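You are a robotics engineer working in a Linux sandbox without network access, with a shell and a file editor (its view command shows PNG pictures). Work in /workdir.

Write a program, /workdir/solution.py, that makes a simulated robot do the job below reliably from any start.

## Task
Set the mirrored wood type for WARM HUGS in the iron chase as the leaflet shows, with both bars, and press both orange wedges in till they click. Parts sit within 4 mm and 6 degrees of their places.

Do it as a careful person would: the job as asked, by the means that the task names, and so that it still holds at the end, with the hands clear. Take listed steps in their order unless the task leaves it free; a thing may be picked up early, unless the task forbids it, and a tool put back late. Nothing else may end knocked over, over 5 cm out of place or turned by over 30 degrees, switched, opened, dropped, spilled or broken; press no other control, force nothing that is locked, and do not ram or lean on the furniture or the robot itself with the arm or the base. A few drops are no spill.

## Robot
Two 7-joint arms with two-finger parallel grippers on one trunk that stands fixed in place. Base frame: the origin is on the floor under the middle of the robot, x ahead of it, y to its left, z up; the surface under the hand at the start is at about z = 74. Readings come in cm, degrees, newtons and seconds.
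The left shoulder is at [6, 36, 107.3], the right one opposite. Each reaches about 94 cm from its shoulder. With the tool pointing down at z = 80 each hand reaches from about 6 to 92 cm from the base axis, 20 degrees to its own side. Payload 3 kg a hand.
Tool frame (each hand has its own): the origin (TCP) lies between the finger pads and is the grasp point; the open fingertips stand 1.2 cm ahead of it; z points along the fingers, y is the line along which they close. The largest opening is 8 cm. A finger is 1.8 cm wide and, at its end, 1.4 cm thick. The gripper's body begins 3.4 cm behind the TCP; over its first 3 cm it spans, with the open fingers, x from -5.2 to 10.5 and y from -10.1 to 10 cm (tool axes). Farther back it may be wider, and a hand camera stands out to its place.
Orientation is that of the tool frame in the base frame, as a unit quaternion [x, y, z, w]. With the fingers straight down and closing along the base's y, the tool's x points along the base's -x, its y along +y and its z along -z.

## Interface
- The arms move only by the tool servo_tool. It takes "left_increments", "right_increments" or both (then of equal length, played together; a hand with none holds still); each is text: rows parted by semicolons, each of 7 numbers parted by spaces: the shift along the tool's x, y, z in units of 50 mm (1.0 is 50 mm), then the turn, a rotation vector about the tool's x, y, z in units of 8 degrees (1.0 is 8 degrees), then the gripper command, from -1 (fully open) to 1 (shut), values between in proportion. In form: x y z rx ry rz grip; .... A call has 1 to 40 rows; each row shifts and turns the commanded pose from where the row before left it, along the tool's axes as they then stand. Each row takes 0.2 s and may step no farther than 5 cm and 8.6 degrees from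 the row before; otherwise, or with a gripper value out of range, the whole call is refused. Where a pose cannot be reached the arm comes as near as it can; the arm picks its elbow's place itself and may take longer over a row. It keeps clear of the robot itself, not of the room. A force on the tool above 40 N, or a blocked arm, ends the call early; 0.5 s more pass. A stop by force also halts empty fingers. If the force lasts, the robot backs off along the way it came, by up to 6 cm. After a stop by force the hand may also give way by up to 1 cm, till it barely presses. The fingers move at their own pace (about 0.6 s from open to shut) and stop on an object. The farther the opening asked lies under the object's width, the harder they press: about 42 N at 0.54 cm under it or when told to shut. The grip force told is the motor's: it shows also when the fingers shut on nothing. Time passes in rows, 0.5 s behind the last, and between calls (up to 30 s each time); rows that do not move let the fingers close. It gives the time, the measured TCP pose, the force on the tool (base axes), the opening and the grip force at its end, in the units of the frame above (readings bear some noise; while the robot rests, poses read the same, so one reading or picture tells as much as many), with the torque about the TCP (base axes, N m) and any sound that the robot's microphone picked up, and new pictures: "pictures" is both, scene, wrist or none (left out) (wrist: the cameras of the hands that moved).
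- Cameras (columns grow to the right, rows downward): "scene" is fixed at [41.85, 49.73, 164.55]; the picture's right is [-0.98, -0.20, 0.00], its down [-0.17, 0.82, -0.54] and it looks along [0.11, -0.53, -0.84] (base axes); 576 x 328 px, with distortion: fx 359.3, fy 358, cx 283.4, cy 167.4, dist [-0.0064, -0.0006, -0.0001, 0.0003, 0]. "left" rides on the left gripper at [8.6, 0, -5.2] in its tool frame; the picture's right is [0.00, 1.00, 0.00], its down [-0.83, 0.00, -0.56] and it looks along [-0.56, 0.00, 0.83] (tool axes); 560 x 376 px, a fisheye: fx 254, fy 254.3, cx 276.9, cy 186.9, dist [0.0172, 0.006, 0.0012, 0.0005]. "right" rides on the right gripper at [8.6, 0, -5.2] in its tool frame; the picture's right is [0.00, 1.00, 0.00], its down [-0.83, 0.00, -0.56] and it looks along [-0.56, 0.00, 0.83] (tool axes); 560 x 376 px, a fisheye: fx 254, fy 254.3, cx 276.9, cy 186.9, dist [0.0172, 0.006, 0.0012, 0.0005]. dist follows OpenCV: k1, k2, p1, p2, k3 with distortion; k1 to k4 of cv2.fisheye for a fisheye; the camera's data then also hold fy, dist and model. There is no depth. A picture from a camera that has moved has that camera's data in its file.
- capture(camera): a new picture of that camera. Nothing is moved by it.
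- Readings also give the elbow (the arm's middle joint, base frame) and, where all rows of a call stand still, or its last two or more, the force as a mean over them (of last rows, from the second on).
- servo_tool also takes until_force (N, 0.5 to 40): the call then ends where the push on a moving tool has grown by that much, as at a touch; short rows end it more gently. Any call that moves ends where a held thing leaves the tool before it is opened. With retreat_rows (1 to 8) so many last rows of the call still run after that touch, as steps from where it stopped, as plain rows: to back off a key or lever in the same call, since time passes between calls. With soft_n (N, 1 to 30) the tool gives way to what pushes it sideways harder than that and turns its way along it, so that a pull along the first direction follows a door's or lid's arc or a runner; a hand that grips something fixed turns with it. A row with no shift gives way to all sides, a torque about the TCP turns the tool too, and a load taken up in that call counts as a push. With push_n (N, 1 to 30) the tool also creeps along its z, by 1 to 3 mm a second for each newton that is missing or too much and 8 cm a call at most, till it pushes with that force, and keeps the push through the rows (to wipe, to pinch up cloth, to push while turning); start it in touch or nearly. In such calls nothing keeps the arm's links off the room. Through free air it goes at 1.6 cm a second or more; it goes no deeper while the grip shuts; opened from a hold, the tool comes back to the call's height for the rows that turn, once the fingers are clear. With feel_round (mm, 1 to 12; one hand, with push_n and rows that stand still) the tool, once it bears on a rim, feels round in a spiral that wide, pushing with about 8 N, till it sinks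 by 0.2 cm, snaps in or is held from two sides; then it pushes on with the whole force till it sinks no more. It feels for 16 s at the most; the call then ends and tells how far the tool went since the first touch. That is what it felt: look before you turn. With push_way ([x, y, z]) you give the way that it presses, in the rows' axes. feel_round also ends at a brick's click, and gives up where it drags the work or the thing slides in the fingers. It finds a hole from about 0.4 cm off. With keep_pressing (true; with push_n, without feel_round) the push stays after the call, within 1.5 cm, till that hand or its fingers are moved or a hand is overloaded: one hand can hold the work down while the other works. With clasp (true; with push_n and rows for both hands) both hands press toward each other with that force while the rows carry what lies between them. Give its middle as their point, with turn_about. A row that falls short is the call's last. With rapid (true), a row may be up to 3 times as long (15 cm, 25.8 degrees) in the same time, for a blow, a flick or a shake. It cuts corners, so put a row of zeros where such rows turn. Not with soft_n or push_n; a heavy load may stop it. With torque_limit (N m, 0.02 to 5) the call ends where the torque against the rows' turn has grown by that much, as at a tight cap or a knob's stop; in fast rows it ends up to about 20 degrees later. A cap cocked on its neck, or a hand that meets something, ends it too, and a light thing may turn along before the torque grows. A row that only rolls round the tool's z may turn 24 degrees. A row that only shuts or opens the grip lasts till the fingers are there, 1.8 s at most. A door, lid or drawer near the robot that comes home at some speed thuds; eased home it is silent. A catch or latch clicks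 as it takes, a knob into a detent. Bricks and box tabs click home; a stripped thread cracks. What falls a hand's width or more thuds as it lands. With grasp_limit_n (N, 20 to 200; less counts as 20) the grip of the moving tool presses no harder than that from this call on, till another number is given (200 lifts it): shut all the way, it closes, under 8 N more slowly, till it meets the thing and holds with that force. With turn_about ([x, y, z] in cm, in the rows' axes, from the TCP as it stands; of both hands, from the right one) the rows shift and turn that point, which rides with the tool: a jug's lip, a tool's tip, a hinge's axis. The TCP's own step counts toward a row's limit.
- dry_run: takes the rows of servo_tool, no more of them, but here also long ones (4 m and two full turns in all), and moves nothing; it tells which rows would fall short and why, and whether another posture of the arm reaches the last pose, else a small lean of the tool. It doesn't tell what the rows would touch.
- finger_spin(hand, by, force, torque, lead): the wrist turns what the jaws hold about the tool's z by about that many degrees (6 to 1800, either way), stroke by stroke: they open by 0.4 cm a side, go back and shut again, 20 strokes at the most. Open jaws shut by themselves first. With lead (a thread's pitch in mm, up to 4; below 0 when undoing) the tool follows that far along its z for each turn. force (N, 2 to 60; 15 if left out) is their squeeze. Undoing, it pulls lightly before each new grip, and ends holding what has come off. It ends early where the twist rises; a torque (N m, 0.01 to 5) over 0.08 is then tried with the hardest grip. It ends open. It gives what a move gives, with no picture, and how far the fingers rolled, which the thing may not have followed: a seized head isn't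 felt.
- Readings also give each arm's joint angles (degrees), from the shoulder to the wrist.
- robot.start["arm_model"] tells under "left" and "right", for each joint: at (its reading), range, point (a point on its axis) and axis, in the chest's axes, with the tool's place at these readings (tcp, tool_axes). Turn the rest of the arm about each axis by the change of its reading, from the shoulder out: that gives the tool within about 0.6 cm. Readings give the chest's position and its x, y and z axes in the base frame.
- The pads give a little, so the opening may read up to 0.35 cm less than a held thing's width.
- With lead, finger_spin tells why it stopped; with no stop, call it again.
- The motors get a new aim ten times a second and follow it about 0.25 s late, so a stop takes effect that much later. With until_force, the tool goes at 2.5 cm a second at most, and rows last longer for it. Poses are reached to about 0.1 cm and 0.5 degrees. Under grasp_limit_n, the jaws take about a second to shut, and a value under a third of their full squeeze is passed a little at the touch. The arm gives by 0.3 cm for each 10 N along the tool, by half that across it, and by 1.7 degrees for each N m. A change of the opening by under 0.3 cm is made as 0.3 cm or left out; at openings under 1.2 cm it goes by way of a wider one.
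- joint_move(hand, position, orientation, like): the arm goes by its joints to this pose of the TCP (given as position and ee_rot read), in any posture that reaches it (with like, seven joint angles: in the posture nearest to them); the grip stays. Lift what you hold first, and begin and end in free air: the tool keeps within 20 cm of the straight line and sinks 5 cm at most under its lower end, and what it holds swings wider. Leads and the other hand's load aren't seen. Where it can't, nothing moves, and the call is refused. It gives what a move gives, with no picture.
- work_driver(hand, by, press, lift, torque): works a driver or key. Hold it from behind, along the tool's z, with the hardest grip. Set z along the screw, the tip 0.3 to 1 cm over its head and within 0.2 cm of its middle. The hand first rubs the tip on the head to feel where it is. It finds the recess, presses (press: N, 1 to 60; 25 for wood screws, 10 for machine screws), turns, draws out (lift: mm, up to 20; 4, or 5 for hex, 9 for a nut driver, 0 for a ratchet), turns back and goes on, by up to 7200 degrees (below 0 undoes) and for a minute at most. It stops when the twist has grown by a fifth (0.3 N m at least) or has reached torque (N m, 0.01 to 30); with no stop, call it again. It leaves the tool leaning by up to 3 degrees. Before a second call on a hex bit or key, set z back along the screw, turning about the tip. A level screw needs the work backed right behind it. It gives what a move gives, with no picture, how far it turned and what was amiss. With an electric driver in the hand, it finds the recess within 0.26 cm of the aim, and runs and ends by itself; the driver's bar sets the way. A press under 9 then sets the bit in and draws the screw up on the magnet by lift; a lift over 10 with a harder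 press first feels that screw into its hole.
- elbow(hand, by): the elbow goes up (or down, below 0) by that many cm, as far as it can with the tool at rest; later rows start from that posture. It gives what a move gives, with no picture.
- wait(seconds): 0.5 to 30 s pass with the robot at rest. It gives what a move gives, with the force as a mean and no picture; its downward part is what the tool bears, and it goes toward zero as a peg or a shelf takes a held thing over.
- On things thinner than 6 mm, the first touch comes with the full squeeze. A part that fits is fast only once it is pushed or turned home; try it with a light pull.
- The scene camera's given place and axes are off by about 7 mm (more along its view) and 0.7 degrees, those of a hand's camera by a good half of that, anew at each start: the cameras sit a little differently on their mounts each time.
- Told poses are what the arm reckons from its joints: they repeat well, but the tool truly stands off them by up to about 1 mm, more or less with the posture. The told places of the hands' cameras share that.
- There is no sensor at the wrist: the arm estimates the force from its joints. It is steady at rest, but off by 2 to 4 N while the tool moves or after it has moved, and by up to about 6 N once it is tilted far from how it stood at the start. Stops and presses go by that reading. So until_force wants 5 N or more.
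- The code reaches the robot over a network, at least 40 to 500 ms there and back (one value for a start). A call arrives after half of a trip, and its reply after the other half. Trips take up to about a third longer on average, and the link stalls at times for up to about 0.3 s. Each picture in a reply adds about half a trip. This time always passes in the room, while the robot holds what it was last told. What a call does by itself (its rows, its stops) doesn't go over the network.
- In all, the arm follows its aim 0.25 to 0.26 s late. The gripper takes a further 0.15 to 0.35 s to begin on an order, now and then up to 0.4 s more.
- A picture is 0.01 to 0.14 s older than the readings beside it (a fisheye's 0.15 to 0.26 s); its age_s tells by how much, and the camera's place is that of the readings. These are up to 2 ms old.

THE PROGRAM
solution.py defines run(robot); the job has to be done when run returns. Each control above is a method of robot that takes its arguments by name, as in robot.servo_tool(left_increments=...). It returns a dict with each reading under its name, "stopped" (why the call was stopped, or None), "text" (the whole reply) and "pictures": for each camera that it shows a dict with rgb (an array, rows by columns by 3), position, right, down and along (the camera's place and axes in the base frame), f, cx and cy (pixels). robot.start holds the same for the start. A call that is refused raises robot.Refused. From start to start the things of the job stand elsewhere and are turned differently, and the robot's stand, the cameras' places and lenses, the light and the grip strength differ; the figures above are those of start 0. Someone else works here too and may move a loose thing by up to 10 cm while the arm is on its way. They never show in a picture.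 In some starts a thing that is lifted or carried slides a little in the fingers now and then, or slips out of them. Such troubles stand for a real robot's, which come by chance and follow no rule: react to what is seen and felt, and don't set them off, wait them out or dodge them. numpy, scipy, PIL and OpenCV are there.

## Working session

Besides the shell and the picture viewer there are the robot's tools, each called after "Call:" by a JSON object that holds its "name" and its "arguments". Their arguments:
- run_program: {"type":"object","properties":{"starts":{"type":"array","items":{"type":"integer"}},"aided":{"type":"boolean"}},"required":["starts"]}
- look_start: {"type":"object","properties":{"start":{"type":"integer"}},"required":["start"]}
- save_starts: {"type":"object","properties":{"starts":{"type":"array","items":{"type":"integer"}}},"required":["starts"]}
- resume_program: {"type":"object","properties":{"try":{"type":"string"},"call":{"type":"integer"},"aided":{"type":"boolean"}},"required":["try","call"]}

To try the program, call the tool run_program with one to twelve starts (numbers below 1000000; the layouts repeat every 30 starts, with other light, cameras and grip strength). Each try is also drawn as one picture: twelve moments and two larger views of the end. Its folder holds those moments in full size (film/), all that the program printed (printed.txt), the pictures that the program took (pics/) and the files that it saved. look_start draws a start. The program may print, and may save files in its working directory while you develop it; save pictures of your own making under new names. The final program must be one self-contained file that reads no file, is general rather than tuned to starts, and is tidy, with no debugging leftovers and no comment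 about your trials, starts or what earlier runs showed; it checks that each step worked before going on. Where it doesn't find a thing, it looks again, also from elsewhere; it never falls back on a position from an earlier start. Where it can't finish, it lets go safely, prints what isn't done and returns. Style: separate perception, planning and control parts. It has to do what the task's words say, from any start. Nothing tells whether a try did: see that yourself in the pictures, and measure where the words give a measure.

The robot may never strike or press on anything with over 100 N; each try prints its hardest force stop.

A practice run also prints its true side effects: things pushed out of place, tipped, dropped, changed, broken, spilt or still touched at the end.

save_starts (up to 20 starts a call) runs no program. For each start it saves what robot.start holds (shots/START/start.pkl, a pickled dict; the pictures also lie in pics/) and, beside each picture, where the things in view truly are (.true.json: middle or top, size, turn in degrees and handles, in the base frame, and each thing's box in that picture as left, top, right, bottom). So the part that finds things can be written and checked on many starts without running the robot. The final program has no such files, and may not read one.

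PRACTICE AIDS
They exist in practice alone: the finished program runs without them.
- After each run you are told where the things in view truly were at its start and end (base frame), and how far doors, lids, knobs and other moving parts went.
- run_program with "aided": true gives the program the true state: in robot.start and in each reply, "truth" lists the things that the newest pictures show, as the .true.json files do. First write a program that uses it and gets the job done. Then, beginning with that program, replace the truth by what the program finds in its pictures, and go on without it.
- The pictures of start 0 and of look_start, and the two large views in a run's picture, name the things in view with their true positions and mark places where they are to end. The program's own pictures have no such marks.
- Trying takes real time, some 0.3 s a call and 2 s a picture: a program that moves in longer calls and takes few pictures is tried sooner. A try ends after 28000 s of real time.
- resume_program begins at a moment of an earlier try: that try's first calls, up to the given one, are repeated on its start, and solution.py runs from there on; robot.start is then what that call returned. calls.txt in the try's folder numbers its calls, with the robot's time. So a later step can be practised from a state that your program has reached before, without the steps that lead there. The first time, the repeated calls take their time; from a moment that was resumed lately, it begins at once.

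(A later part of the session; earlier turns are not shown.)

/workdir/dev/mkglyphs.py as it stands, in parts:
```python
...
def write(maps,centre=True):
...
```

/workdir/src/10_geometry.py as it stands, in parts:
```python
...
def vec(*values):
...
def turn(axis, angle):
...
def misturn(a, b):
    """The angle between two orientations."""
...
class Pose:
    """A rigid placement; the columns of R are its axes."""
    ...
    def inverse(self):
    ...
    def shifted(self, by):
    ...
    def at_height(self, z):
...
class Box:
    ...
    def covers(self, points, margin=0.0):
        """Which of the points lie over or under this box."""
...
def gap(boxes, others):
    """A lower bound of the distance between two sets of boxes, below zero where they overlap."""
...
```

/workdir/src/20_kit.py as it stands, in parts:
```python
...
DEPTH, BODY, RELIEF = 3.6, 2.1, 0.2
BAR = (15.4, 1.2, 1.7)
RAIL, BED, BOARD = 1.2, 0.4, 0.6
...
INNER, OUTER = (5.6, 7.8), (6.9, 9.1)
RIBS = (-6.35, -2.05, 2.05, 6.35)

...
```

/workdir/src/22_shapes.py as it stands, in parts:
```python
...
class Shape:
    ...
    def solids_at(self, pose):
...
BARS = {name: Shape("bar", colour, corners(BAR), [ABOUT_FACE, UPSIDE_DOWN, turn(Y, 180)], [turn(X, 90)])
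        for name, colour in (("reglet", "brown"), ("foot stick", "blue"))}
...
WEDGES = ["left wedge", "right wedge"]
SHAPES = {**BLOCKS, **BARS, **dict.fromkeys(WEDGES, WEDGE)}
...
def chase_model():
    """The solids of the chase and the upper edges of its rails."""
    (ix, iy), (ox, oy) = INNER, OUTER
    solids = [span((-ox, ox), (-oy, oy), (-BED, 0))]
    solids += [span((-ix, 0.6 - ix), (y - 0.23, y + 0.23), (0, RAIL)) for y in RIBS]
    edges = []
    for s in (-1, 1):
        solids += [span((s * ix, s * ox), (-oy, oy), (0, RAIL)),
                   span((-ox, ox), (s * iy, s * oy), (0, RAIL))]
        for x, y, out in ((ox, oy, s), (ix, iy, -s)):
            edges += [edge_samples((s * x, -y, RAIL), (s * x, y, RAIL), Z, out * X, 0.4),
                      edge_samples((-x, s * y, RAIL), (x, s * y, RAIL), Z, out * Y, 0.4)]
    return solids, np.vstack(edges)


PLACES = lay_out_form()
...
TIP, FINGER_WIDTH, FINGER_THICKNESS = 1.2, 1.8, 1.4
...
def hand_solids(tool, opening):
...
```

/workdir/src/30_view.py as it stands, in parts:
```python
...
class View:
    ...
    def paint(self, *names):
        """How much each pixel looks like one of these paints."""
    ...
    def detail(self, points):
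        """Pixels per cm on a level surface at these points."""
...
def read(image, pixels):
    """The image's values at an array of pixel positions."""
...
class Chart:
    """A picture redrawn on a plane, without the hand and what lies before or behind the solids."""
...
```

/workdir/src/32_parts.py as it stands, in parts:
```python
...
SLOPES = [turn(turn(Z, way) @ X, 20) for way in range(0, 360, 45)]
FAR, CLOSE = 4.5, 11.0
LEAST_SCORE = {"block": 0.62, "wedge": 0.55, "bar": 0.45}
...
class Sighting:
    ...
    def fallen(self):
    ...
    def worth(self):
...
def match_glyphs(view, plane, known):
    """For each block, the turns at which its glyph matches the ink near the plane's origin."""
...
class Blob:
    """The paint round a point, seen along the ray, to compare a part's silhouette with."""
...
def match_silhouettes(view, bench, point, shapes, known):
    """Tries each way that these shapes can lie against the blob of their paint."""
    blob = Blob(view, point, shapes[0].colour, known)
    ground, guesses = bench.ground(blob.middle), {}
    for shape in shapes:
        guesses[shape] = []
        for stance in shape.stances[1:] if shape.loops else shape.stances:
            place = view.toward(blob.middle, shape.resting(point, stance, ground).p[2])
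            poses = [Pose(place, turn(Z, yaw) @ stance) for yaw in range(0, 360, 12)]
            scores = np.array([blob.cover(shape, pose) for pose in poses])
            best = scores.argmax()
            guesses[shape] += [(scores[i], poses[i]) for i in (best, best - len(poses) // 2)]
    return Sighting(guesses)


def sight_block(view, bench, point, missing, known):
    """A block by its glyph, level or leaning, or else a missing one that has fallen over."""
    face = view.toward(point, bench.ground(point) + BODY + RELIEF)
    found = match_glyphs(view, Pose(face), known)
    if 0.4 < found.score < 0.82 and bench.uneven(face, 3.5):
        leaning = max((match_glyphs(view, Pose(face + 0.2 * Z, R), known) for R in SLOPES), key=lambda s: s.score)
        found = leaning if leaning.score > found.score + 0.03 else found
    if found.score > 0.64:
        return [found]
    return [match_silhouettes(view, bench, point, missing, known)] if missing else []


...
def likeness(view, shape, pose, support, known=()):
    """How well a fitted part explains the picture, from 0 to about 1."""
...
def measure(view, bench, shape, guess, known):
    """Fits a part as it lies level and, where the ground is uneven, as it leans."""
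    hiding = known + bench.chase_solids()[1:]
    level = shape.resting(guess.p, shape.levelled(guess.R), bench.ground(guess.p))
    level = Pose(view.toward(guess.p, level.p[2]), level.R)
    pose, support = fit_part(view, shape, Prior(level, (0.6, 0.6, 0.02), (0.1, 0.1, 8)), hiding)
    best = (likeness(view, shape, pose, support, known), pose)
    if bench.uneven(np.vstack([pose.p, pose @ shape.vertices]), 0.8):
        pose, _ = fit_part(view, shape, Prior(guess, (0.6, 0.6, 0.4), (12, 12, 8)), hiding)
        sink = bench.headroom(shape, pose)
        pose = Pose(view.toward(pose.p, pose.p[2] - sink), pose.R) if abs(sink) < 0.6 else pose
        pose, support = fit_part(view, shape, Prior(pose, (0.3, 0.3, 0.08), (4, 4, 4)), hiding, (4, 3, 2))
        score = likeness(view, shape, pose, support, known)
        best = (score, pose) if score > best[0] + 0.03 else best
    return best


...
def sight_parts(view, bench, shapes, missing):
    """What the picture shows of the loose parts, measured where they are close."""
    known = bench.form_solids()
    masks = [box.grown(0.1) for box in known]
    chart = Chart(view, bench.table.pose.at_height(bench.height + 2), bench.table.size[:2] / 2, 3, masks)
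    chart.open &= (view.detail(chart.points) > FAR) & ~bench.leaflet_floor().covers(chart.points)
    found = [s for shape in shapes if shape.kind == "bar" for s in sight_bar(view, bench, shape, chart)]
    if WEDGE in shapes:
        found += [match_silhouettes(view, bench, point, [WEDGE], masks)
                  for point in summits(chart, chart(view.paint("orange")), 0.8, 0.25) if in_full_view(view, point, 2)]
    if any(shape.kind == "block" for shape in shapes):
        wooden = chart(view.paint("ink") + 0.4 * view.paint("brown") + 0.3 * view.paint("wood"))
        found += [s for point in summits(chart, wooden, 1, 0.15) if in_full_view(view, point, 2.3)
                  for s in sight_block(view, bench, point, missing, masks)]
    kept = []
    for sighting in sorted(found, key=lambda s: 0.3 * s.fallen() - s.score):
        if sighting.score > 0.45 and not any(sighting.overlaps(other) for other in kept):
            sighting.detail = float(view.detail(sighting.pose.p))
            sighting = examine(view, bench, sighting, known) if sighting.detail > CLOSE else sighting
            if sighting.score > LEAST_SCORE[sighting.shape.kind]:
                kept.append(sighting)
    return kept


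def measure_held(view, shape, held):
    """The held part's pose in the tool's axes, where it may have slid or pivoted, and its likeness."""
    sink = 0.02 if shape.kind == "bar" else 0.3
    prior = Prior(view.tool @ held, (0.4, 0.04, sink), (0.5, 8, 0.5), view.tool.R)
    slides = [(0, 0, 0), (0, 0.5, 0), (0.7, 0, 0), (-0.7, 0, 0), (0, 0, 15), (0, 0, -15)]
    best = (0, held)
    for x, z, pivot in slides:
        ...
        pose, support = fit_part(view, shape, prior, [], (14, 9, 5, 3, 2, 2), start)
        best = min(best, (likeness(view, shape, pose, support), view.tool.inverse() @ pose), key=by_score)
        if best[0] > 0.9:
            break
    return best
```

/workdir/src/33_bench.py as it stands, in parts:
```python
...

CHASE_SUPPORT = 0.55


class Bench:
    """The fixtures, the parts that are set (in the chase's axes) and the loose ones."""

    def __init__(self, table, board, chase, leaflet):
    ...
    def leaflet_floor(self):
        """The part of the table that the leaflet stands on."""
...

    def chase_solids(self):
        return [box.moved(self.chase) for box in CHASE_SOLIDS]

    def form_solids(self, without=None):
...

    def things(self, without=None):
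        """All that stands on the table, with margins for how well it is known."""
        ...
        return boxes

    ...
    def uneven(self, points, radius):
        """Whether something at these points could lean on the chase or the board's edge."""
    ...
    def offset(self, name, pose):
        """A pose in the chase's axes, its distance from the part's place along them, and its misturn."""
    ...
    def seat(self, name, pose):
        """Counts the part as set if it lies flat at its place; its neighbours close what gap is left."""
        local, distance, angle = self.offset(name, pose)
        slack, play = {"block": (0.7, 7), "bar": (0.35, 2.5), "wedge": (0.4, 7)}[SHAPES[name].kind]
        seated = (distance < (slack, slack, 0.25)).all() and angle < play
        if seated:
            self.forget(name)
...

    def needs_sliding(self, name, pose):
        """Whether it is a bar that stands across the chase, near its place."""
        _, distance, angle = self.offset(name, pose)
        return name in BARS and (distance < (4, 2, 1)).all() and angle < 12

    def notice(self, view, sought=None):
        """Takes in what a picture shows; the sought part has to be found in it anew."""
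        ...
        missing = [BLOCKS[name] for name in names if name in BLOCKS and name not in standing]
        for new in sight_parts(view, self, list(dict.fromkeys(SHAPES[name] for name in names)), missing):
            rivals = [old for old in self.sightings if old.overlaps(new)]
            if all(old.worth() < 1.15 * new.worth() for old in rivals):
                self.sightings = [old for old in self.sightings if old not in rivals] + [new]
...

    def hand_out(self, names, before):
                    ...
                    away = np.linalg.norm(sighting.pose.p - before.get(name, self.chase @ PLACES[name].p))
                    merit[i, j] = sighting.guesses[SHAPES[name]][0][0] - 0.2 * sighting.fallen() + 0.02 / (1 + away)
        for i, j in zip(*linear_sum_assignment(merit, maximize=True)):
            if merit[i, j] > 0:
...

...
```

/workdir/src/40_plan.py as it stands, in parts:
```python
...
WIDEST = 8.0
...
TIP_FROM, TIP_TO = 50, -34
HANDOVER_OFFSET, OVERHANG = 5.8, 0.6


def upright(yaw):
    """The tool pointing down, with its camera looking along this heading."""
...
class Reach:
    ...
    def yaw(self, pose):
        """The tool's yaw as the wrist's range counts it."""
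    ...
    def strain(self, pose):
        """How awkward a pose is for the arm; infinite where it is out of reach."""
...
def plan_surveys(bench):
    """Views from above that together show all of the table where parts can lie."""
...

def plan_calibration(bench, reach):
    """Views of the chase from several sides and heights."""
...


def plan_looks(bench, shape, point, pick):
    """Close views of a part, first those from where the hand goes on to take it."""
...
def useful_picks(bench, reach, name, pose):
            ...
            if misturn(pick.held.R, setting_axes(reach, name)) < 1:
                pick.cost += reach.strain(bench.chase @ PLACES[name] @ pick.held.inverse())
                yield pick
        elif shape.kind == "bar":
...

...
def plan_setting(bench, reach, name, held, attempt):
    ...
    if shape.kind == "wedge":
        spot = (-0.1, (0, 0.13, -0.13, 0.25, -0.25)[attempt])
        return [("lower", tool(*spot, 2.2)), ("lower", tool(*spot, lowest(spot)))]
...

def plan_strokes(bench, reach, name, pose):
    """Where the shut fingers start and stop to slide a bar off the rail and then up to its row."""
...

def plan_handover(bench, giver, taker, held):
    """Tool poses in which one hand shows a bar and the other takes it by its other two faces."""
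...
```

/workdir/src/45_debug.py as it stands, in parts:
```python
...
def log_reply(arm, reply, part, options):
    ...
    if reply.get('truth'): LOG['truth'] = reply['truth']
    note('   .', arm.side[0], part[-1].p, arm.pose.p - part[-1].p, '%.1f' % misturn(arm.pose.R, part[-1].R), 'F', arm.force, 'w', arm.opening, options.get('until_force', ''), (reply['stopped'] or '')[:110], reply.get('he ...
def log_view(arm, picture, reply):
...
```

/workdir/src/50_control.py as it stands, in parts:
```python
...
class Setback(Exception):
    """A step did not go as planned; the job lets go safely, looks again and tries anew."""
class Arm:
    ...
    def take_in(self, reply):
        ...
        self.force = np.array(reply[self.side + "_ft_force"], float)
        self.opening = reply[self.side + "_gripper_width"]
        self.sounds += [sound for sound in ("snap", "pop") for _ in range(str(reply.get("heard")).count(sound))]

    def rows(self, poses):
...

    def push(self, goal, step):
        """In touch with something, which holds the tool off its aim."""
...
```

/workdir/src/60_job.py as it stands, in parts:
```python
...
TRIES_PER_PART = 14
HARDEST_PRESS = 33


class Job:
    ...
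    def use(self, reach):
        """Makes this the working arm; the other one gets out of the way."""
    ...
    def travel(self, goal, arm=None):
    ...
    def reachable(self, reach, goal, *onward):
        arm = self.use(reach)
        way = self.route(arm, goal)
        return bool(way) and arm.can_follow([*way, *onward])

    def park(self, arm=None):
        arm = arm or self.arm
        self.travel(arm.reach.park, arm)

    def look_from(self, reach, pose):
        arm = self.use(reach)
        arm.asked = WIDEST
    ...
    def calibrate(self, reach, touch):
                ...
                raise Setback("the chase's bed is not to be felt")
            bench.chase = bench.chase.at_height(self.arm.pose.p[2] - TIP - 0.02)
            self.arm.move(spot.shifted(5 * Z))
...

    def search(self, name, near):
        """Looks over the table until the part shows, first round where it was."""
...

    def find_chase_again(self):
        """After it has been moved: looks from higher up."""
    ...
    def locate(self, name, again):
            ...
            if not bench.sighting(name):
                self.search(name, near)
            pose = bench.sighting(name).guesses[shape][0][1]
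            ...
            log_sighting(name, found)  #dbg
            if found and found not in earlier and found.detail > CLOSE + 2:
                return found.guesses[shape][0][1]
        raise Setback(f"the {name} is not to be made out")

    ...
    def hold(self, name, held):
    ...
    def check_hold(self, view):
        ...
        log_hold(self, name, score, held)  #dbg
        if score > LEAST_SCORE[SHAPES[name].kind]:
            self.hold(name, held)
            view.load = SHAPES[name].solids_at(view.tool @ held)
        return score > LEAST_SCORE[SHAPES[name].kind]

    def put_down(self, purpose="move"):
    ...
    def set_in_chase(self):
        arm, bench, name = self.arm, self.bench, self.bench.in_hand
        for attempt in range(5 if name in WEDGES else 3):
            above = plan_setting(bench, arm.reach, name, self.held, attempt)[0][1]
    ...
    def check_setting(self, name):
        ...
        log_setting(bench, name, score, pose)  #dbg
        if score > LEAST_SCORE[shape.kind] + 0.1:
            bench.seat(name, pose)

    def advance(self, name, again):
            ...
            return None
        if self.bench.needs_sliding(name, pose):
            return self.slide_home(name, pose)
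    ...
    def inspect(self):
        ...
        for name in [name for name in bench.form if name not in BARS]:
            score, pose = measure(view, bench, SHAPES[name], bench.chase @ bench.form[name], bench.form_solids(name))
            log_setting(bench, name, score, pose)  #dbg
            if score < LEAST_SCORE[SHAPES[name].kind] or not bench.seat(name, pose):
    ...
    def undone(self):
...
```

```bash
cd /workdir && cp -r src src_014 && python - <<'EOF'
import re
def sub(f, a, b, n=1):
    t=open('src/'+f).read(); assert t.count(a)>=1, (f,a); assert n!=1 or t.count(a)==1,(f,a,t.count(a)); open('src/'+f,'w').write(t.replace(a,b))
sub('20_kit.py','RIBS = (-6.35, -2.05, 2.05, 6.35)','RIBS = (-6.4, -2.1, 2.1, 6.4)')
sub('22_shapes.py','(y - 0.23, y + 0.23)','(y - 0.25, y + 0.25)')

# --- perception
sub('32_parts.py','''    blob = Blob(view, point, shapes[0].colour, known)
''','''    blob = Blob(view, point, shapes[0].colour, [*known, bench.floor_screen()])
''')
sub('32_parts.py','''    found = match_glyphs(view, Pose(face), known)
    if 0.4 < found.score < 0.82 and bench.uneven(face, 3.5):
        leaning = max((match_glyphs(view, Pose(face + 0.2 * Z, R), known) for R in SLOPES), key=lambda s: s.score)
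''','''    faces = bench.form_faces()
    found = match_glyphs(view, Pose(face), faces)
    if 0.4 < found.score < 0.82 and bench.uneven(face, 3.5):
        leaning = max((match_glyphs(view, Pose(face + 0.2 * Z, R), faces) for R in SLOPES), key=lambda s: s.score)
''')
sub('32_parts.py','''    hiding = known + bench.chase_solids()[1:]
''','''    hiding, screens = known + bench.chase_solids()[1:], [*known, bench.floor_screen()]
''')
sub('32_parts.py','best = (likeness(view, shape, pose, support, known), pose)','best = (likeness(view, shape, pose, support, screens), pose)')
sub('32_parts.py','''        score = likeness(view, shape, pose, support, known)
        best = (score, pose) if score > best[0] + 0.03 else best
''','''        score, points = likeness(view, shape, pose, support, screens), pose @ shape.vertices
        if score > best[0] + 0.03 and points[:, 2].min() > min(map(bench.ground, points)) - 0.25:
            best = (score, pose)
''')
sub('32_parts.py','''    chart = Chart(view, bench.table.pose.at_height(bench.height + 2), bench.table.size[:2] / 2, 3, masks)
    chart.open &= (view.detail(chart.points) > FAR) & ~bench.leaflet_floor().covers(chart.points)
''','''    chart, tops = (Chart(view, bench.table.pose.at_height(bench.height + 2), bench.table.size[:2] / 2, 3, solids)
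                   for solids in (masks, bench.form_faces()))
    useful = (view.detail(chart.points) > FAR) & ~bench.leaflet_floor().covers(chart.points)
    chart.open &= useful
''')
sub('32_parts.py','''wooden = chart(view.paint("ink") + 0.4 * view.paint("brown") + 0.3 * view.paint("wood"))''',
 '''wooden = useful * tops(view.paint("ink")) + chart(0.4 * view.paint("brown") + 0.3 * view.paint("wood"))''')
sub('32_parts.py','''        best = min(best, (likeness(view, shape, pose, support), view.tool.inverse() @ pose), key=by_score)
''','''        local = view.tool.inverse() @ pose
        score = likeness(view, shape, pose, support) - misturn(local.R, held.R) / 300
        best = min(best, (score, local), key=by_score)
''')

sub('33_bench.py','''    def chase_solids(self):''','''    def floor_screen(self):
        """Covers the wooden floor that shows past the table's front edge."""
        return Box(self.table.pose @ Pose(-self.table.size[0] * X), self.table.size)

    def chase_solids(self):''')
sub('33_bench.py','''    def things(self, without=None):''','''    def form_faces(self):
        """Thin plates on the parts that are set."""
        return [Box(self.chase @ pose @ Pose((SHAPES[name].size[2] + RELIEF) / 2 * Z), (*SHAPES[name].size[:2], RELIEF))
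                for name, pose in self.form.items()]

    def things(self, without=None):''')
sub('33_bench.py','''        slack, play = {"block": (0.7, 7), "bar": (0.35, 2.5), "wedge": (0.4, 7)}[SHAPES[name].kind]
        seated = (distance < (slack, slack, 0.25)).all() and angle < play
''','''        *slack, play = SEATED[SHAPES[name].kind]
        seated = (distance < slack).all() and angle < play
''')
sub('33_bench.py','''        """Whether it is a bar that stands across the chase, near its place."""
        _, distance, angle = self.offset(name, pose)
        return name in BARS and (distance < (4, 2, 1)).all() and angle < 12
''','''        """Whether the part stands in the chase the right way round, near its place."""
        _, distance, angle = self.offset(name, pose)
        *slack, play = NEARLY_SEATED[SHAPES[name].kind]
        return (distance < slack).all() and angle < play
''')
sub('33_bench.py','''CHASE_SUPPORT = 0.55
''','''CHASE_SUPPORT = 0.55

# How far a part may be off its place: to the foot, sideways, in height, and in degrees.
SEATED = {"block": (0.5, 0.7, 0.25, 7), "bar": (0.35, 0.35, 0.25, 2.5), "wedge": (0.4, 0.4, 0.25, 7)}
NEARLY_SEATED = {"block": (4, 4, 0.25, 25), "bar": (4, 2, 1, 12), "wedge": (0, 0, 0, 0)}
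''')
sub('33_bench.py','if all(old.worth() < 1.15 * new.worth() for old in rivals):','if all(old.worth() < 1.15 * new.worth() for old in rivals if old.name or old in fresh):')
sub('33_bench.py','''        for new in sight_parts(view, self, list(dict.fromkeys(SHAPES[name] for name in names)), missing):
''','''        fresh = sight_parts(view, self, list(dict.fromkeys(SHAPES[name] for name in names)), missing)
        for new in fresh:
''')
sub('33_bench.py','''                    merit[i, j] = sighting.guesses[SHAPES[name]][0][0] - 0.2 * sighting.fallen() + 0.02 / (1 + away)
''','''                    merit[i, j] = (sighting.guesses[SHAPES[name]][0][0] - 0.2 * sighting.fallen()
                                   + 0.02 / (1 + away) + 0.03 * (name == WEDGES[0]))
''')

# --- planning
sub('40_plan.py','''def plan_calibration(''','''def plan_search(bench, name, near, again):
    """Close views of what could be the part, then surveys from new places, first round where it was."""
    shape = SHAPES[name]
    for sighting in sorted(bench.sightings, key=lambda s: s.score):
        if sighting.shape.kind == shape.kind and sighting.detail < CLOSE and (sighting.score < 0.7 or not sighting.name):
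            yield from itertools.islice(plan_looks(bench, shape, sighting.pose.p, None), 1)
    for round_ in (2 * again, 2 * again + 1):
        shift = turn(Z, 137 * round_) @ vec(6, 0, -2 * (round_ % 3)) * (round_ > 0)
        for reach, pose in sorted(plan_surveys(bench), key=lambda survey: np.linalg.norm(survey[1].p - near)):
            pose = pose.shifted(shift)
            if reach.strain(pose) < np.inf and gap(hand_solids(pose, WIDEST), bench.obstacles()) > 0.5:
                yield reach, pose


def plan_calibration(''')
sub('40_plan.py','''                pick.cost += reach.strain(bench.chase @ PLACES[name] @ pick.held.inverse())
''','''                home = bench.chase @ PLACES[name] @ pick.held.inverse()
                pick.cost += reach.strain(home) + abs(reach.yaw(home) - reach.yaw(pick.tool)) / 500
''')
sub('40_plan.py','spot = (-0.1, (0, 0.13, -0.13, 0.25, -0.25)[attempt])','spot = (-0.1, WEDGE_TRIALS[attempt])')
sub('40_plan.py','''HANDOVER_OFFSET, OVERHANG = 5.8, 0.6
''','''HANDOVER_OFFSET, OVERHANG = 5.8, 0.6
WEDGE_TRIALS = (0, 0.09, -0.09, 0.18, -0.18, 0.27, -0.27)
PARKED_JOINTS = [-10, -31, 0, 160, 0, 51, -30]
''')
t=open('src/40_plan.py').read()
a=t.index('def plan_strokes'); b=t.index('def plan_handover')
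t=t[:a]+'''def bar_strokes(name, local):
    """The fingertips' ways that slide a bar off the rail and then up to its row."""
    home = PLACES[name].p[0]
    for x, y, _ in local @ (np.outer((1, -1), X) * BAR[0] / 2):
        if abs(y) > INNER[1] - 0.35:
            yield [vec(min(x, home) - 0.9, np.sign(y) * (reached + FINGER_WIDTH / 2), BAR[2] + 0.2)
                   for reached in (max(abs(y), INNER[1]) + 0.7, INNER[1] - 0.35)]
    start, stop = (x - BAR[1] / 2 - FINGER_THICKNESS for x in (min(local.p[0], home) - 0.6, home + 0.08))
    height = 0.3 if start - FINGER_THICKNESS > 1 - INNER[0] else RAIL + 0.17
    yield [vec(start, 0, height), vec(stop, 0, height)]


def block_strokes(name, local, clear):
    """The fingertips' ways that slide a block up to its neighbour and then to the head."""
    (back, right, _), (back_home, right_home, _) = ((pose @ SHAPES[name].vertices).min(0) for pose in (local, PLACES[name]))
    sideways = [(local.p[0], y - FINGER_WIDTH / 2) for y in (right - 0.5, right_home - 0.05)]
    onward = [(x - FINGER_THICKNESS, PLACES[name].p[1]) for x in (back - 0.5, back_home)]
    for spots, distance in ((sideways, right_home - right), (onward, back_home - back)):
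        strokes = ([vec(*spot, z) for spot in spots] for z in np.arange(0.6, BODY - 0.3, 0.1))
        yield from itertools.islice((stroke for stroke in strokes if all(map(clear, stroke))), int(distance > 0.2))


def plan_strokes(bench, reach, name, pose):
    """Where the shut fingers start and stop to slide a part to its place."""
    local, obstacles = bench.chase.inverse() @ pose, bench.chase_solids() + bench.form_solids()

    def tool(tips):
        return bench.chase @ Pose(tips + TIP * Z, upright(-90 * reach.sign))

    def clear(tips):
        return gap(hand_solids(tool(tips), 0), obstacles) > 0.12

    strokes = bar_strokes(name, local) if name in BARS else block_strokes(name, local, clear)
    return [[tool(tips) for tips in stroke] for stroke in strokes]


'''+t[b:]
open('src/40_plan.py','w').write(t)

# --- control
sub('50_control.py','''        self.opening = reply[self.side + "_gripper_width"]
''','''        self.opening = reply[self.side + "_gripper_width"]
        self.winding = abs(reply[self.side + "_joint angles"][2])
''')
sub('50_control.py','''    def push(self, goal, step):''','''    def unwind(self):
        """Many moves wind up the shoulder and swing the elbow out; at the parking place this is undone."""
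        reply = self.robot.joint_move(hand=self.side, position=self.reach.park.p.tolist(), like=PARKED_JOINTS,
                                      orientation=Rotation.from_matrix(self.reach.park.R).as_quat().tolist())
        self.take_in(reply)
        log_reply(self, reply, [self.reach.park], {'until_force': 'UNWIND'})  #dbg
        self.aim, self.doubt = self.pose, 0.05 ** 2

    def push(self, goal, step):''')
sub('45_debug.py',"""'w', arm.opening, """,""" 'w', arm.opening, 'J', '%d/%d/%d' % tuple(reply[arm.side + '_joint angles'][:3]), 'E', '%d/%d' % tuple(reply[arm.side + '_elbow'][1:]), """)
sub('60_job.py','''        self.travel(arm.reach.park, arm)
''','''        self.travel(arm.reach.park, arm)
        if arm.winding > MOST_WINDING / 3:
            arm.unwind()
''')
sub('60_job.py','''HARDEST_PRESS = 33
''','''HARDEST_PRESS = 33
MOST_WINDING = 45
''')
sub('60_job.py','''        arm = self.use(reach)
        arm.asked = WIDEST
        self.travel(pose)
''','''        arm = self.use(reach)
        arm.asked = WIDEST
        if arm.winding > MOST_WINDING:
            self.park()
        self.travel(pose)
''')
sub('60_job.py','self.arm.pose.p[2] - TIP - 0.02','self.arm.pose.p[2] - TIP - 0.05')
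t=open('src/60_job.py').read()
a=t.index('    def search('); b=t.index('    def find_chase_again')
t=t[:a]+'''    def search(self, name, near, again):
        for look in plan_search(self.bench, name, near, again):
            if self.reachable(*look):
                self.bench.notice(self.look_from(*look))
            if self.bench.sighting(name):
                return
        raise Setback(f"the {name} is not to be seen")

'''+t[b:]
open('src/60_job.py','w').write(t)
sub('60_job.py','self.search(name, near)','self.search(name, near, again)')
sub('60_job.py','''            if found and found not in earlier and found.detail > CLOSE + 2:
                return found.guesses[shape][0][1]
''','''            if found and found not in earlier:
                pose = found.guesses[shape][0][1]
                if found.detail > CLOSE + (0 if np.linalg.norm(pose.p - near) < 1.5 else 2):
                    return pose
''')
sub('60_job.py','for attempt in range(5 if name in WEDGES else 3):','for attempt in range(len(WEDGE_TRIALS) if name in WEDGES else 3):')
sub('60_job.py','''        if score > LEAST_SCORE[SHAPES[name].kind]:
            self.hold(name, held)
            view.load = SHAPES[name].solids_at(view.tool @ held)
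        return score > LEAST_SCORE[SHAPES[name].kind]
''','''        made_out = score > LEAST_SCORE[SHAPES[name].kind] - 0.05
        if made_out:
            self.hold(name, held)
            view.load = SHAPES[name].solids_at(view.tool @ held)
        return made_out
''')
sub('60_job.py','''        if score > LEAST_SCORE[shape.kind] + 0.1:
            bench.seat(name, pose)
''','''        if score < LEAST_SCORE[shape.kind] + 0.1 or not bench.seat(name, pose):
            raise Setback(f"the {name} is not at its place yet")
''')
sub('60_job.py','''        if self.bench.needs_sliding(name, pose):''','''        if self.bench.needs_sliding(name, pose) and again % 4 < 3:''')
sub('60_job.py','''            score, pose = measure(view, bench, SHAPES[name], bench.chase @ bench.form[name], bench.form_solids(name))
''','''            expected = bench.chase @ bench.form.pop(name)
            score, pose = measure(view, bench, SHAPES[name], expected, bench.form_solids())
''')
EOF
python dev/build.py; python dev/t_lost.py 014_start11 'left wedge' 46.6,4.0,74.7 '[80,81,82,83,84,85,86]';  python dev/t_lost.py 014_start16 U 49.3,-3.5,76.2 'range(76,84)'; python dev/t_lost.py 014_start29 S 64.3,0.8,76.2 'range(54,68)'
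```

```text
2092 lines
80 detail 15.1 full True leaf False table True [('left wedge', 0.81, array([46.62,  3.95, 74.83]), 69)] known [('left wedge', 0.59)]
81 detail 10.4 full True leaf False table True [('left wedge', 0.87, array([46.7,  4. , 74.7]), 72)] known []
82 detail 8.9 full True leaf False table True [('left wedge', 0.86, array([46.67,  3.98, 74.7 ]), 72)] known []
83 detail 6.8 full True leaf False table True [('left wedge', 0.84, array([46.61,  3.94, 74.7 ]), 90)] known []
84 detail 5.9 full True leaf False table True [('left wedge', 0.82, array([46.56,  3.86, 74.7 ]), 90)] known []
85 detail 6.1 full True leaf False table True [('left wedge', 0.8, array([46.67,  3.94, 74.7 ]), 72)] known []
86 detail 5.3 full True leaf False table True [('left wedge', 0.78, array([46.65,  3.94, 74.7 ]), 72)] known []
76 detail 16.7 full True leaf False table True [('U', 0.95, array([49.54, -3.31, 76.06]), 0)] known [('U', 0.9)]
77 detail 8.7 full True leaf False table True [('U', 0.88, array([49.57, -3.26, 76.06]), 0)] known []
78 detail 7.3 full True leaf False table True [('U', 0.89, array([49.6 , -3.33, 76.06]), 0)] known [(None, 0.74)]
79 detail 8.2 full True leaf False table True [('U', 0.84, array([49.42, -3.41, 76.06]), 0)] known [(None, 0.74)]
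80 detail 6.9 full True leaf False table True [('U', 0.85, array([49.45, -3.48, 76.06]), 0)] known [(None, 0.74)]
81 detail 5.6 full True leaf False table True [('U', 0.7, array([49.39, -3.34, 76.06]), 0)] known [(None, 0.74)]
82 detail 5.3 full True leaf False table True [('U', 0.69, array([49.38, -3.29, 76.06]), 0)] known [(None, 0.74)]
83 detail 5.4 full False leaf False table True [] known [(None, 0.74)]
54 detail 16.2 full True leaf False table True [('S', 0.99, array([64.32,  0.84, 76.08]), 0)] known [('S', 0.9)]
55 detail 14.1 full True leaf False table True [('S', 0.94, array([64.32,  0.74, 76.06]), 0)] known [('S', 0.9)]
56 detail 15.8 full True leaf False table True [('S', 0.97, array([64.36,  0.87, 76.06]), 0)] known [('S', 0.94)]
58 detail 5.6 full True leaf False table True [] known []
59 detail 5.3 full True leaf False table True [] known []
61 detail 4.9 full True leaf False table True [('S', 0.77, array([64.22,  0.9 , 76.06]), 0)] known []
62 detail 3.8 full True leaf False table True [] known []
63 detail 3.6 full True leaf False table True [] known []
64 detail 8.9 full True leaf False table True [('S', 0.86, array([64.35,  0.72, 76.06]), 0)] known []
65 detail 15.2 full True leaf False table True [('S', 0.96, array([64.33,  0.85, 76.06]), 0)] known [('S', 0.79)]
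66 detail 8.9 full True leaf False table True [('S', 0.86, array([64.35,  0.72, 76.06]), 0)] known []
67 detail 15.0 full True leaf False table True [('S', 0.96, array([64.35,  0.89, 76.06]), 0)] known [('S', 0.79)]
```

Call:
{"name": "run_program", "arguments": {"starts": [0,2,11,16,22,29,1,7], "aided": true}}

```text
start 0: the program ran to its end; ended at 902 s after 544 calls; force stops 0; side effects: none; picture: runs/016_start0/film.png
truly, at the start (base frame, cm): letter w block middle [66.3, -24.0, 75.8], turned -86.0 degrees; letter a block middle [60.9, 17.8, 75.8], turned 177.0 degrees; letter r block middle [40.1, -25.6, 75.8], turned -43.0 degrees; letter m block middle [43.2, 0.2, 75.8], turned 117.0 degrees; heart block middle [71.1, 19.5, 75.8], turned 174.0 degrees; brown reglet bar middle [39.2, 12.5, 75.4], turned 105.0 degrees; fir block middle [53.4, -29.4, 75.8], turned -111.0 degrees; letter h block middle [52.0, 11.1, 75.8], turned 145.0 degrees; letter u block middle [70.3, -13.7, 75.8], turned 5.0 degrees; letter g block middle [74.6, 28.6, 75.5], turned 21.0 degrees; letter s block middle [78.8, -29.4, 75.2], turned -173.0 degrees; snowflake block middle [48.7, -14.6, 75.8], turned 88.0 degrees; blue foot stick middle [65.4, -36.4, 75.4], turned 173.0 degrees; orange quoin wedge middle [45.6, 27.5, 75.3], turned -119.0 degrees; orange quoin wedge middle [40.8, -5.5, 75.3], turned -151.0 degrees; green project board middle [55.8, -2.0, 74.3], turned -90.0 degrees
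truly, at the end (base frame, cm): letter w block middle [64.2, -7.6, 76.2], turned -90.0 degrees; letter a block middle [64.2, -4.0, 76.2], turned -90.0 degrees; letter r block middle [64.2, -1.2, 76.2], turned -90.0 degrees; letter m block middle [64.2, 1.9, 76.2], turned -90.0 degrees; heart block middle [64.2, 4.8, 76.2], turned -90.0 degrees; brown reglet bar middle [61.8, -1.9, 75.8], turned 90.0 degrees; fir block middle [59.4, -8.7, 76.2], turned -90.0 degrees; letter h block middle [59.4, -6.1, 76.2], turned 90.0 degrees; letter u block middle [59.4, -3.4, 76.2], turned -90.0 degrees; letter g block middle [59.4, -0.8, 76.2], turned -90.0 degrees; letter s block middle [59.4, 1.6, 76.2], turned -90.0 degrees; snowflake block middle [59.4, 4.3, 76.2], turned 90.0 degrees; blue foot stick middle [57.0, -2.0, 75.8], turned -90.0 degrees; orange quoin wedge middle [55.5, 2.3, 76.0], turned 91.0 degrees; orange quoin wedge middle [55.5, -6.1, 76.0], turned 91.0 degrees
Not done: the left wedge is not set

start 2: the program ran to its end; ended at 900 s after 511 calls; force stops 0; side effects: none; picture: runs/016_start2/film.png
truly, at the start (base frame, cm): letter w block middle [76.3, -12.5, 75.8], turned -98.0 degrees; letter a block middle [75.6, 40.2, 75.8], turned -161.0 degrees; letter r block middle [55.4, -6.4, 75.8], turned 153.0 degrees; letter m block middle [56.7, 41.9, 75.8], turned 63.0 degrees; heart block middle [76.1, 25.6, 75.8], turned 102.0 degrees; brown reglet bar middle [57.2, 22.4, 75.4], turned 168.0 degrees; fir block middle [65.2, -26.8, 75.8], turned 7.0 degrees; letter h block middle [49.7, 33.0, 75.8], turned -151.0 degrees; letter u block middle [73.7, -4.8, 75.8], turned 127.0 degrees; letter g block middle [76.7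, 12.9, 75.8], turned 15.0 degrees; letter s block middle [66.4, -19.5, 75.8], turned 109.0 degrees; snowflake block middle [43.9, 8.6, 75.8], turned -126.0 degrees; blue foot stick middle [40.9, -3.2, 74.6], turned 81.0 degrees; orange quoin wedge middle [44.4, 20.1, 75.3], turned -178.0 degrees; orange quoin wedge middle [50.5, 7.3, 75.3], turned 131.0 degrees; green project board middle [60.8, 8.0, 74.3], turned -90.0 degrees
truly, at the end (base frame, cm): letter w block middle [69.2, 2.4, 76.2], turned -90.0 degrees; letter a block middle [69.3, 6.0, 76.2], turned -90.0 degrees; letter r block middle [69.3, 8.8, 76.2], turned -90.0 degrees; letter m block middle [69.3, 11.9, 76.2], turned -90.0 degrees; heart block middle [69.3, 14.8, 76.2], turned -90.0 degrees; brown reglet bar middle [66.9, 8.1, 75.8], turned 90.0 degrees; fir block middle [64.4, 1.4, 76.2], turned -90.0 degrees; letter h block middle [64.4, 4.0, 76.2], turned -90.0 degrees; letter u block middle [64.5, 6.7, 76.2], turned -90.0 degrees; letter g block middle [64.5, 9.3, 76.2], turned -90.0 degrees; letter s block middle [64.5, 11.7, 76.2], turned -90.0 degrees; snowflake block middle [64.5, 14.3, 76.2], turned -90.0 degrees; blue foot stick middle [62.1, 8.2, 75.8], turned 90.0 degrees; orange quoin wedge middle [60.7, 12.4, 76.0], turned 90.0 degrees; orange quoin wedge middle [60.6, 4.0, 76.0], turned 89.0 degrees
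The form is set and locked.

start 11: the program ran to its end; ended at 1017 s after 668 calls; force stops 0; side effects: none; picture: runs/016_start11/film.png
truly, at the start (base frame, cm): letter w block middle [82.5, -16.4, 75.8], turned 100.0 degrees; letter a block middle [80.7, 42.8, 75.8], turned -24.0 degrees; letter r block middle [69.0, -6.3, 75.8], turned -99.0 degrees; letter m block middle [52.9, 39.7, 75.8], turned -93.0 degrees; heart block middle [74.0, 28.7, 75.8], turned -152.0 degrees; brown reglet bar middle [52.7, 30.1, 75.4], turned 161.0 degrees; fir block middle [67.0, -22.6, 75.8], turned -157.0 degrees; letter h block middle [67.5, 45.5, 75.8], turned 10.0 degrees; letter u block middle [80.3, 13.1, 75.8], turned -11.0 degrees; letter g block middle [72.9, 43.2, 75.8], turned -113.0 degrees; letter s block middle [80.6, -10.3, 75.8], turned -79.0 degrees; snowflake block middle [61.2, 48.6, 75.8], turned -16.0 degrees; blue foot stick middle [62.4, -12.0, 75.4], turned -1.0 degrees; orange quoin wedge middle [60.1, 10.2, 75.3], turned 27.0 degrees; orange quoin wedge middle [46.6, 4.0, 74.7], turned 79.0 degrees; green project board middle [65.8, 13.0, 74.3], turned -90.0 degrees
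truly, at the end (base frame, cm): letter w block middle [74.3, 7.5, 76.2], turned -90.0 degrees; letter a block middle [74.2, 11.0, 76.2], turned -90.0 degrees; letter r block middle [74.2, 13.8, 76.2], turned -90.0 degrees; letter m block middle [74.2, 16.9, 76.2], turned -90.0 degrees; heart block middle [74.2, 19.8, 76.2], turned -90.0 degrees; brown reglet bar middle [71.8, 13.1, 75.8], turned 90.0 degrees; fir block middle [69.5, 6.4, 76.2], turned -90.0 degrees; letter h block middle [69.4, 8.9, 76.2], turned -90.0 degrees; letter u block middle [69.4, 11.6, 76.2], turned -90.0 degrees; letter g block middle [69.4, 14.2, 76.2], turned -90.0 degrees; letter s block middle [69.4, 16.6, 76.2], turned -90.0 degrees; snowflake block middle [69.4, 19.3, 76.2], turned -90.0 degrees; blue foot stick middle [67.0, 13.2, 75.8], turned -90.0 degrees; orange quoin wedge middle [65.6, 17.2, 76.1], turned 91.0 degrees; orange quoin wedge middle [65.6, 8.9, 76.1], turned 89.0 degrees
reglet: the reglet is not at its place yet
reglet: there is no way to take the reglet
S: the S is not at its place yet
U: the U is not at its place yet
left wedge: the left wedge does not go in
right wedge: the right wedge is not at its place yet
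left wedge: the left wedge is not at its place yet
Stopped: the left wedge could not be set
Not done: the left wedge is not set; the wedges have not both clicked

start 16: the program ran to its end; ended at 844 s after 534 calls; force stops 0; side effects: none; picture: runs/016_start16/film.png
truly, at the start (base frame, cm): letter w block middle [60.4, -23.5, 75.8], turned -172.0 degrees; letter a block middle [71.8, 27.5, 75.2], turned -27.0 degrees; letter r block middle [47.6, -34.2, 75.8], turned -107.0 degrees; letter m block middle [33.2, 23.6, 75.8], turned 151.0 degrees; heart block middle [61.1, 4.7, 75.8], turned -65.0 degrees; brown reglet bar middle [30.7, 6.1, 75.4], turned -99.0 degrees; fir block middle [31.7, -14.1, 75.8], turned 28.0 degrees; letter h block middle [43.4, 32.4, 75.8], turned -41.0 degrees; letter u block middle [53.0, -16.2, 75.8], turned -180.0 degrees; letter g block middle [55.3, 10.5, 75.8], turned 84.0 degrees; letter s block middle [64.9, -28.2, 75.5], turned 90.0 degrees; snowflake block middle [47.6, 16.9, 75.8], turned 94.0 degrees; blue foot stick middle [35.8, -13.5, 75.4], turned -88.0 degrees; orange quoin wedge middle [45.5, 22.3, 75.3], turned -60.0 degrees; orange quoin wedge middle [43.2, -18.4, 75.3], turned 24.0 degrees; iron chase middle [50.3, -2.0, 75.4], turned -90.0 degrees
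truly, at the end (base frame, cm): letter w block middle [54.2, -7.5, 76.2], turned -90.0 degrees; letter a block middle [54.2, -4.0, 76.2], turned -90.0 degrees; letter r block middle [54.2, -1.2, 76.2], turned -90.0 degrees; letter m block middle [54.2, 1.9, 76.2], turned -90.0 degrees; heart block middle [54.2, 4.8, 76.2], turned -90.0 degrees; brown reglet bar middle [51.8, -1.8, 75.8], turned -90.0 degrees; fir block middle [49.4, -8.6, 76.2], turned -90.0 degrees; letter h block middle [49.4, -6.1, 76.2], turned -90.0 degrees; letter u block middle [49.4, -3.4, 76.2], turned -90.0 degrees; letter g block middle [49.4, -0.8, 76.2], turned -90.0 degrees; letter s block middle [49.4, 1.6, 76.2], turned -90.0 degrees; snowflake block middle [49.4, 4.3, 76.2], turned 90.0 degrees; blue foot stick middle [47.0, -2.0, 75.8], turned -90.0 degrees; orange quoin wedge middle [45.5, 2.3, 76.0], turned 91.0 degrees; orange quoin wedge middle [45.5, -6.1, 76.0], turned 90.0 degrees
G: the G is not at its place yet
The form is set and locked.

start 22: the program ran to its end; ended at 1016 s after 584 calls; force stops 0; side effects: none; picture: runs/016_start22/film.png
truly, at the start (base frame, cm): letter w block middle [78.0, -24.7, 75.8], turned -91.0 degrees; letter a block middle [84.4, 35.2, 75.5], turned -93.0 degrees; letter r block middle [61.4, -23.6, 75.8], turned 9.0 degrees; letter m block middle [59.3, 33.4, 75.8], turned -77.0 degrees; heart block middle [78.3, 40.8, 75.8], turned -33.0 degrees; brown reglet bar middle [54.5, 13.9, 75.4], turned 95.0 degrees; fir block middle [66.3, -5.8, 75.8], turned 106.0 degrees; letter h block middle [61.2, 42.9, 75.8], turned -180.0 degrees; letter u block middle [87.2, -22.5, 75.2], turned 154.0 degrees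; letter g block middle [77.2, 26.7, 75.8], turned -104.0 degrees; letter s block middle [74.7, -8.2, 75.8], turned 95.0 degrees; snowflake block middle [49.6, 18.1, 75.8], turned -141.0 degrees; blue foot stick middle [50.8, -15.4, 75.4], turned -84.0 degrees; orange quoin wedge middle [66.0, 45.2, 75.0], turned 151.0 degrees; orange quoin wedge middle [55.6, -15.3, 75.3], turned -130.0 degrees; green project board middle [65.8, 8.0, 74.3], turned -90.0 degrees
truly, at the end (base frame, cm): letter w block middle [74.1, 2.5, 76.2], turned -90.0 degrees; letter a block middle [74.1, 6.0, 76.2], turned -90.0 degrees; letter r block middle [74.1, 8.8, 76.2], turned -90.0 degrees; letter m block middle [74.1, 11.9, 76.2], turned -90.0 degrees; heart block middle [74.1, 14.8, 76.2], turned -90.0 degrees; brown reglet bar middle [71.7, 8.1, 75.8], turned 90.0 degrees; fir block middle [69.4, 1.4, 76.2], turned -90.0 degrees; letter h block middle [69.3, 3.9, 76.2], turned 90.0 degrees; letter u block middle [69.3, 6.6, 76.2], turned -90.0 degrees; letter g block middle [69.3, 9.2, 76.2], turned -90.0 degrees; letter s block middle [69.3, 11.6, 76.2], turned -90.0 degrees; snowflake block middle [69.3, 14.2, 76.2], turned -90.0 degrees; blue foot stick middle [66.9, 8.0, 75.8], turned -90.0 degrees; orange quoin wedge middle [65.5, 3.8, 76.0], turned 90.0 degrees; orange quoin wedge middle [65.5, 12.2, 76.0], turned 90.0 degrees
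A: the A is not to be made out
The form is set and locked.

start 29: the program ran to its end; ended at 789 s after 481 calls; force stops 0; side effects: none; picture: runs/016_start29/film.png
truly, at the start (base frame, cm): letter w block middle [77.5, -27.5, 75.8], turned -34.0 degrees; letter a block middle [83.2, 22.6, 75.2], turned 143.0 degrees; letter r block middle [46.3, -3.1, 75.8], turned -79.0 degrees; letter m block middle [65.4, 21.8, 75.8], turned 11.0 degrees; heart block middle [70.6, 30.3, 75.8], turned -169.0 degrees; brown reglet bar middle [50.8, 9.5, 75.4], turned -88.0 degrees; fir block middle [63.8, -16.8, 75.8], turned 2.0 degrees; letter h block middle [53.7, 32.0, 75.8], turned 35.0 degrees; letter u block middle [75.1, -8.7, 75.8], turned -7.0 degrees; letter g block middle [74.3, 20.4, 75.8], turned -64.0 degrees; letter s block middle [71.8, -21.7, 75.8], turned 121.0 degrees; snowflake block middle [42.2, 9.8, 75.5], turned 79.0 degrees; blue foot stick middle [55.9, -36.0, 75.4], turned 6.0 degrees; orange quoin wedge middle [57.8, 19.8, 75.3], turned 62.0 degrees; orange quoin wedge middle [44.8, 2.9, 75.3], turned -42.0 degrees; iron chase middle [65.3, -2.0, 75.4], turned -90.0 degrees
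truly, at the end (base frame, cm): fir block middle [64.5, -8.6, 76.2], turned -91.0 degrees; letter h block middle [64.5, -6.1, 76.2], turned 89.0 degrees; letter u block middle [64.6, -3.4, 76.2], turned -91.0 degrees; letter g block middle [64.6, -0.8, 76.2], turned -91.0 degrees; letter s block middle [64.6, 1.6, 76.2], turned -91.0 degrees; snowflake block middle [64.7, 4.3, 76.2], turned 89.0 degrees; blue foot stick middle [62.2, -1.9, 75.8], turned 89.0 degrees; orange quoin wedge middle [60.8, 2.3, 76.0], turned 89.0 degrees; orange quoin wedge middle [60.7, -6.1, 76.0], turned 90.0 degrees
The form is set and locked.

start 1: the program ran to its end; ended at 862 s after 541 calls; force stops 0; side effects: none; picture: runs/016_start1/film.png
truly, at the start (base frame, cm): letter w block middle [74.0, -19.3, 75.6], turned -96.0 degrees; letter a block middle [74.7, 41.8, 75.5], turned -128.0 degrees; letter r block middle [42.8, -3.2, 75.8], turned -155.0 degrees; letter m block middle [43.0, 10.0, 75.8], turned 28.0 degrees; heart block middle [71.8, 17.7, 75.8], turned -21.0 degrees; brown reglet bar middle [40.6, 33.2, 75.4], turned 69.0 degrees; fir block middle [69.8, -28.8, 75.6], turned 151.0 degrees; letter h block middle [50.0, 43.1, 75.8], turned 90.0 degrees; letter u block middle [66.3, -9.9, 75.8], turned 49.0 degrees; letter g block middle [70.7, 30.6, 75.8], turned -21.0 degrees; letter s block middle [68.7, -23.0, 75.8], turned -172.0 degrees; snowflake block middle [59.1, 43.2, 75.8], turned -118.0 degrees; blue foot stick middle [54.1, -26.6, 75.4], turned -129.0 degrees; orange quoin wedge middle [50.3, 7.3, 75.3], turned -55.0 degrees; orange quoin wedge middle [36.5, -9.2, 74.7], turned 104.0 degrees; iron chase middle [60.3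, 8.0, 75.4], turned -90.0 degrees
truly, at the end (base frame, cm): letter w block middle [64.2, 2.4, 76.2], turned -90.0 degrees; letter a block middle [64.2, 5.9, 76.2], turned -90.0 degrees; letter r block middle [64.2, 8.7, 76.2], turned -90.0 degrees; letter m block middle [64.2, 11.8, 76.2], turned -90.0 degrees; heart block middle [64.2, 14.7, 76.2], turned -90.0 degrees; brown reglet bar middle [61.8, 8.1, 75.8], turned 90.0 degrees; fir block middle [59.4, 1.3, 76.2], turned -90.0 degrees; letter h block middle [59.4, 3.9, 76.2], turned 90.0 degrees; letter u block middle [59.4, 6.6, 76.2], turned -90.0 degrees; letter g block middle [59.4, 9.2, 76.2], turned -90.0 degrees; letter s block middle [59.4, 11.6, 76.2], turned -90.0 degrees; snowflake block middle [59.4, 14.2, 76.2], turned -90.0 degrees; blue foot stick middle [57.0, 8.0, 75.8], turned -90.0 degrees; orange quoin wedge middle [55.5, 3.8, 76.0], turned 89.0 degrees; orange quoin wedge middle [55.5, 12.2, 76.0], turned 90.0 degrees
left wedge: the left wedge is not to be made out
left wedge: the fingers met something at the left wedge
The form is set and locked.

start 7: the program ran to its end; ended at 776 s after 507 calls; force stops 0; side effects: none; picture: runs/016_start7/film.png
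truly, at the start (base frame, cm): letter w block middle [69.8, -15.1, 75.8], turned -178.0 degrees; letter a block middle [61.5, 35.4, 75.8], turned 16.0 degrees; letter r block middle [57.0, -17.6, 75.8], turned -165.0 degrees; letter m block middle [62.9, 43.4, 75.8], turned 115.0 degrees; heart block middle [72.2, 36.4, 75.8], turned -115.0 degrees; brown reglet bar middle [41.4, 24.0, 75.4], turned -137.0 degrees; fir block middle [42.2, 8.5, 75.8], turned 134.0 degrees; letter h block middle [41.3, 15.1, 75.8], turned -84.0 degrees; letter u block middle [72.0, -22.1, 75.8], turned -177.0 degrees; letter g block middle [65.0, 24.3, 75.8], turned -102.0 degrees; letter s block middle [71.3, 7.1, 75.8], turned -100.0 degrees; snowflake block middle [53.0, 29.7, 75.8], turned 172.0 degrees; blue foot stick middle [43.6, -9.3, 75.4], turned 90.0 degrees; orange quoin wedge middle [47.1, 11.5, 75.3], turned 105.0 degrees; orange quoin wedge middle [46.9, -20.4, 75.3], turned -142.0 degrees; iron chase middle [60.3, 8.0, 75.4], turned -90.0 degrees
truly, at the end (base frame, cm): letter w block middle [64.4, 2.4, 76.2], turned -89.0 degrees; letter a block middle [64.4, 5.9, 76.2], turned -89.0 degrees; letter r block middle [64.3, 8.7, 76.2], turned -89.0 degrees; letter m block middle [64.3, 11.8, 76.2], turned -89.0 degrees; heart block middle [64.3, 14.7, 76.2], turned -89.0 degrees; brown reglet bar middle [61.9, 8.1, 75.8], turned -89.0 degrees; fir block middle [59.6, 1.3, 76.2], turned -89.0 degrees; letter h block middle [59.6, 3.8, 76.2], turned -89.0 degrees; letter u block middle [59.6, 6.5, 76.2], turned -89.0 degrees; letter g block middle [59.5, 9.1, 76.2], turned -89.0 degrees; letter s block middle [59.5, 11.5, 76.2], turned -89.0 degrees; snowflake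 block middle [59.5, 14.1, 76.2], turned 91.0 degrees; blue foot stick middle [57.1, 7.9, 75.8], turned 91.0 degrees; orange quoin wedge middle [55.7, 3.7, 76.0], turned 91.0 degrees; orange quoin wedge middle [55.6, 12.1, 76.0], turned 91.0 degrees
M: stopped in row 11 (left hand): the held thing left the tool; the commanded pose is now the measured one
S: the S is not at its place yet
Not done: the left wedge is not set
```

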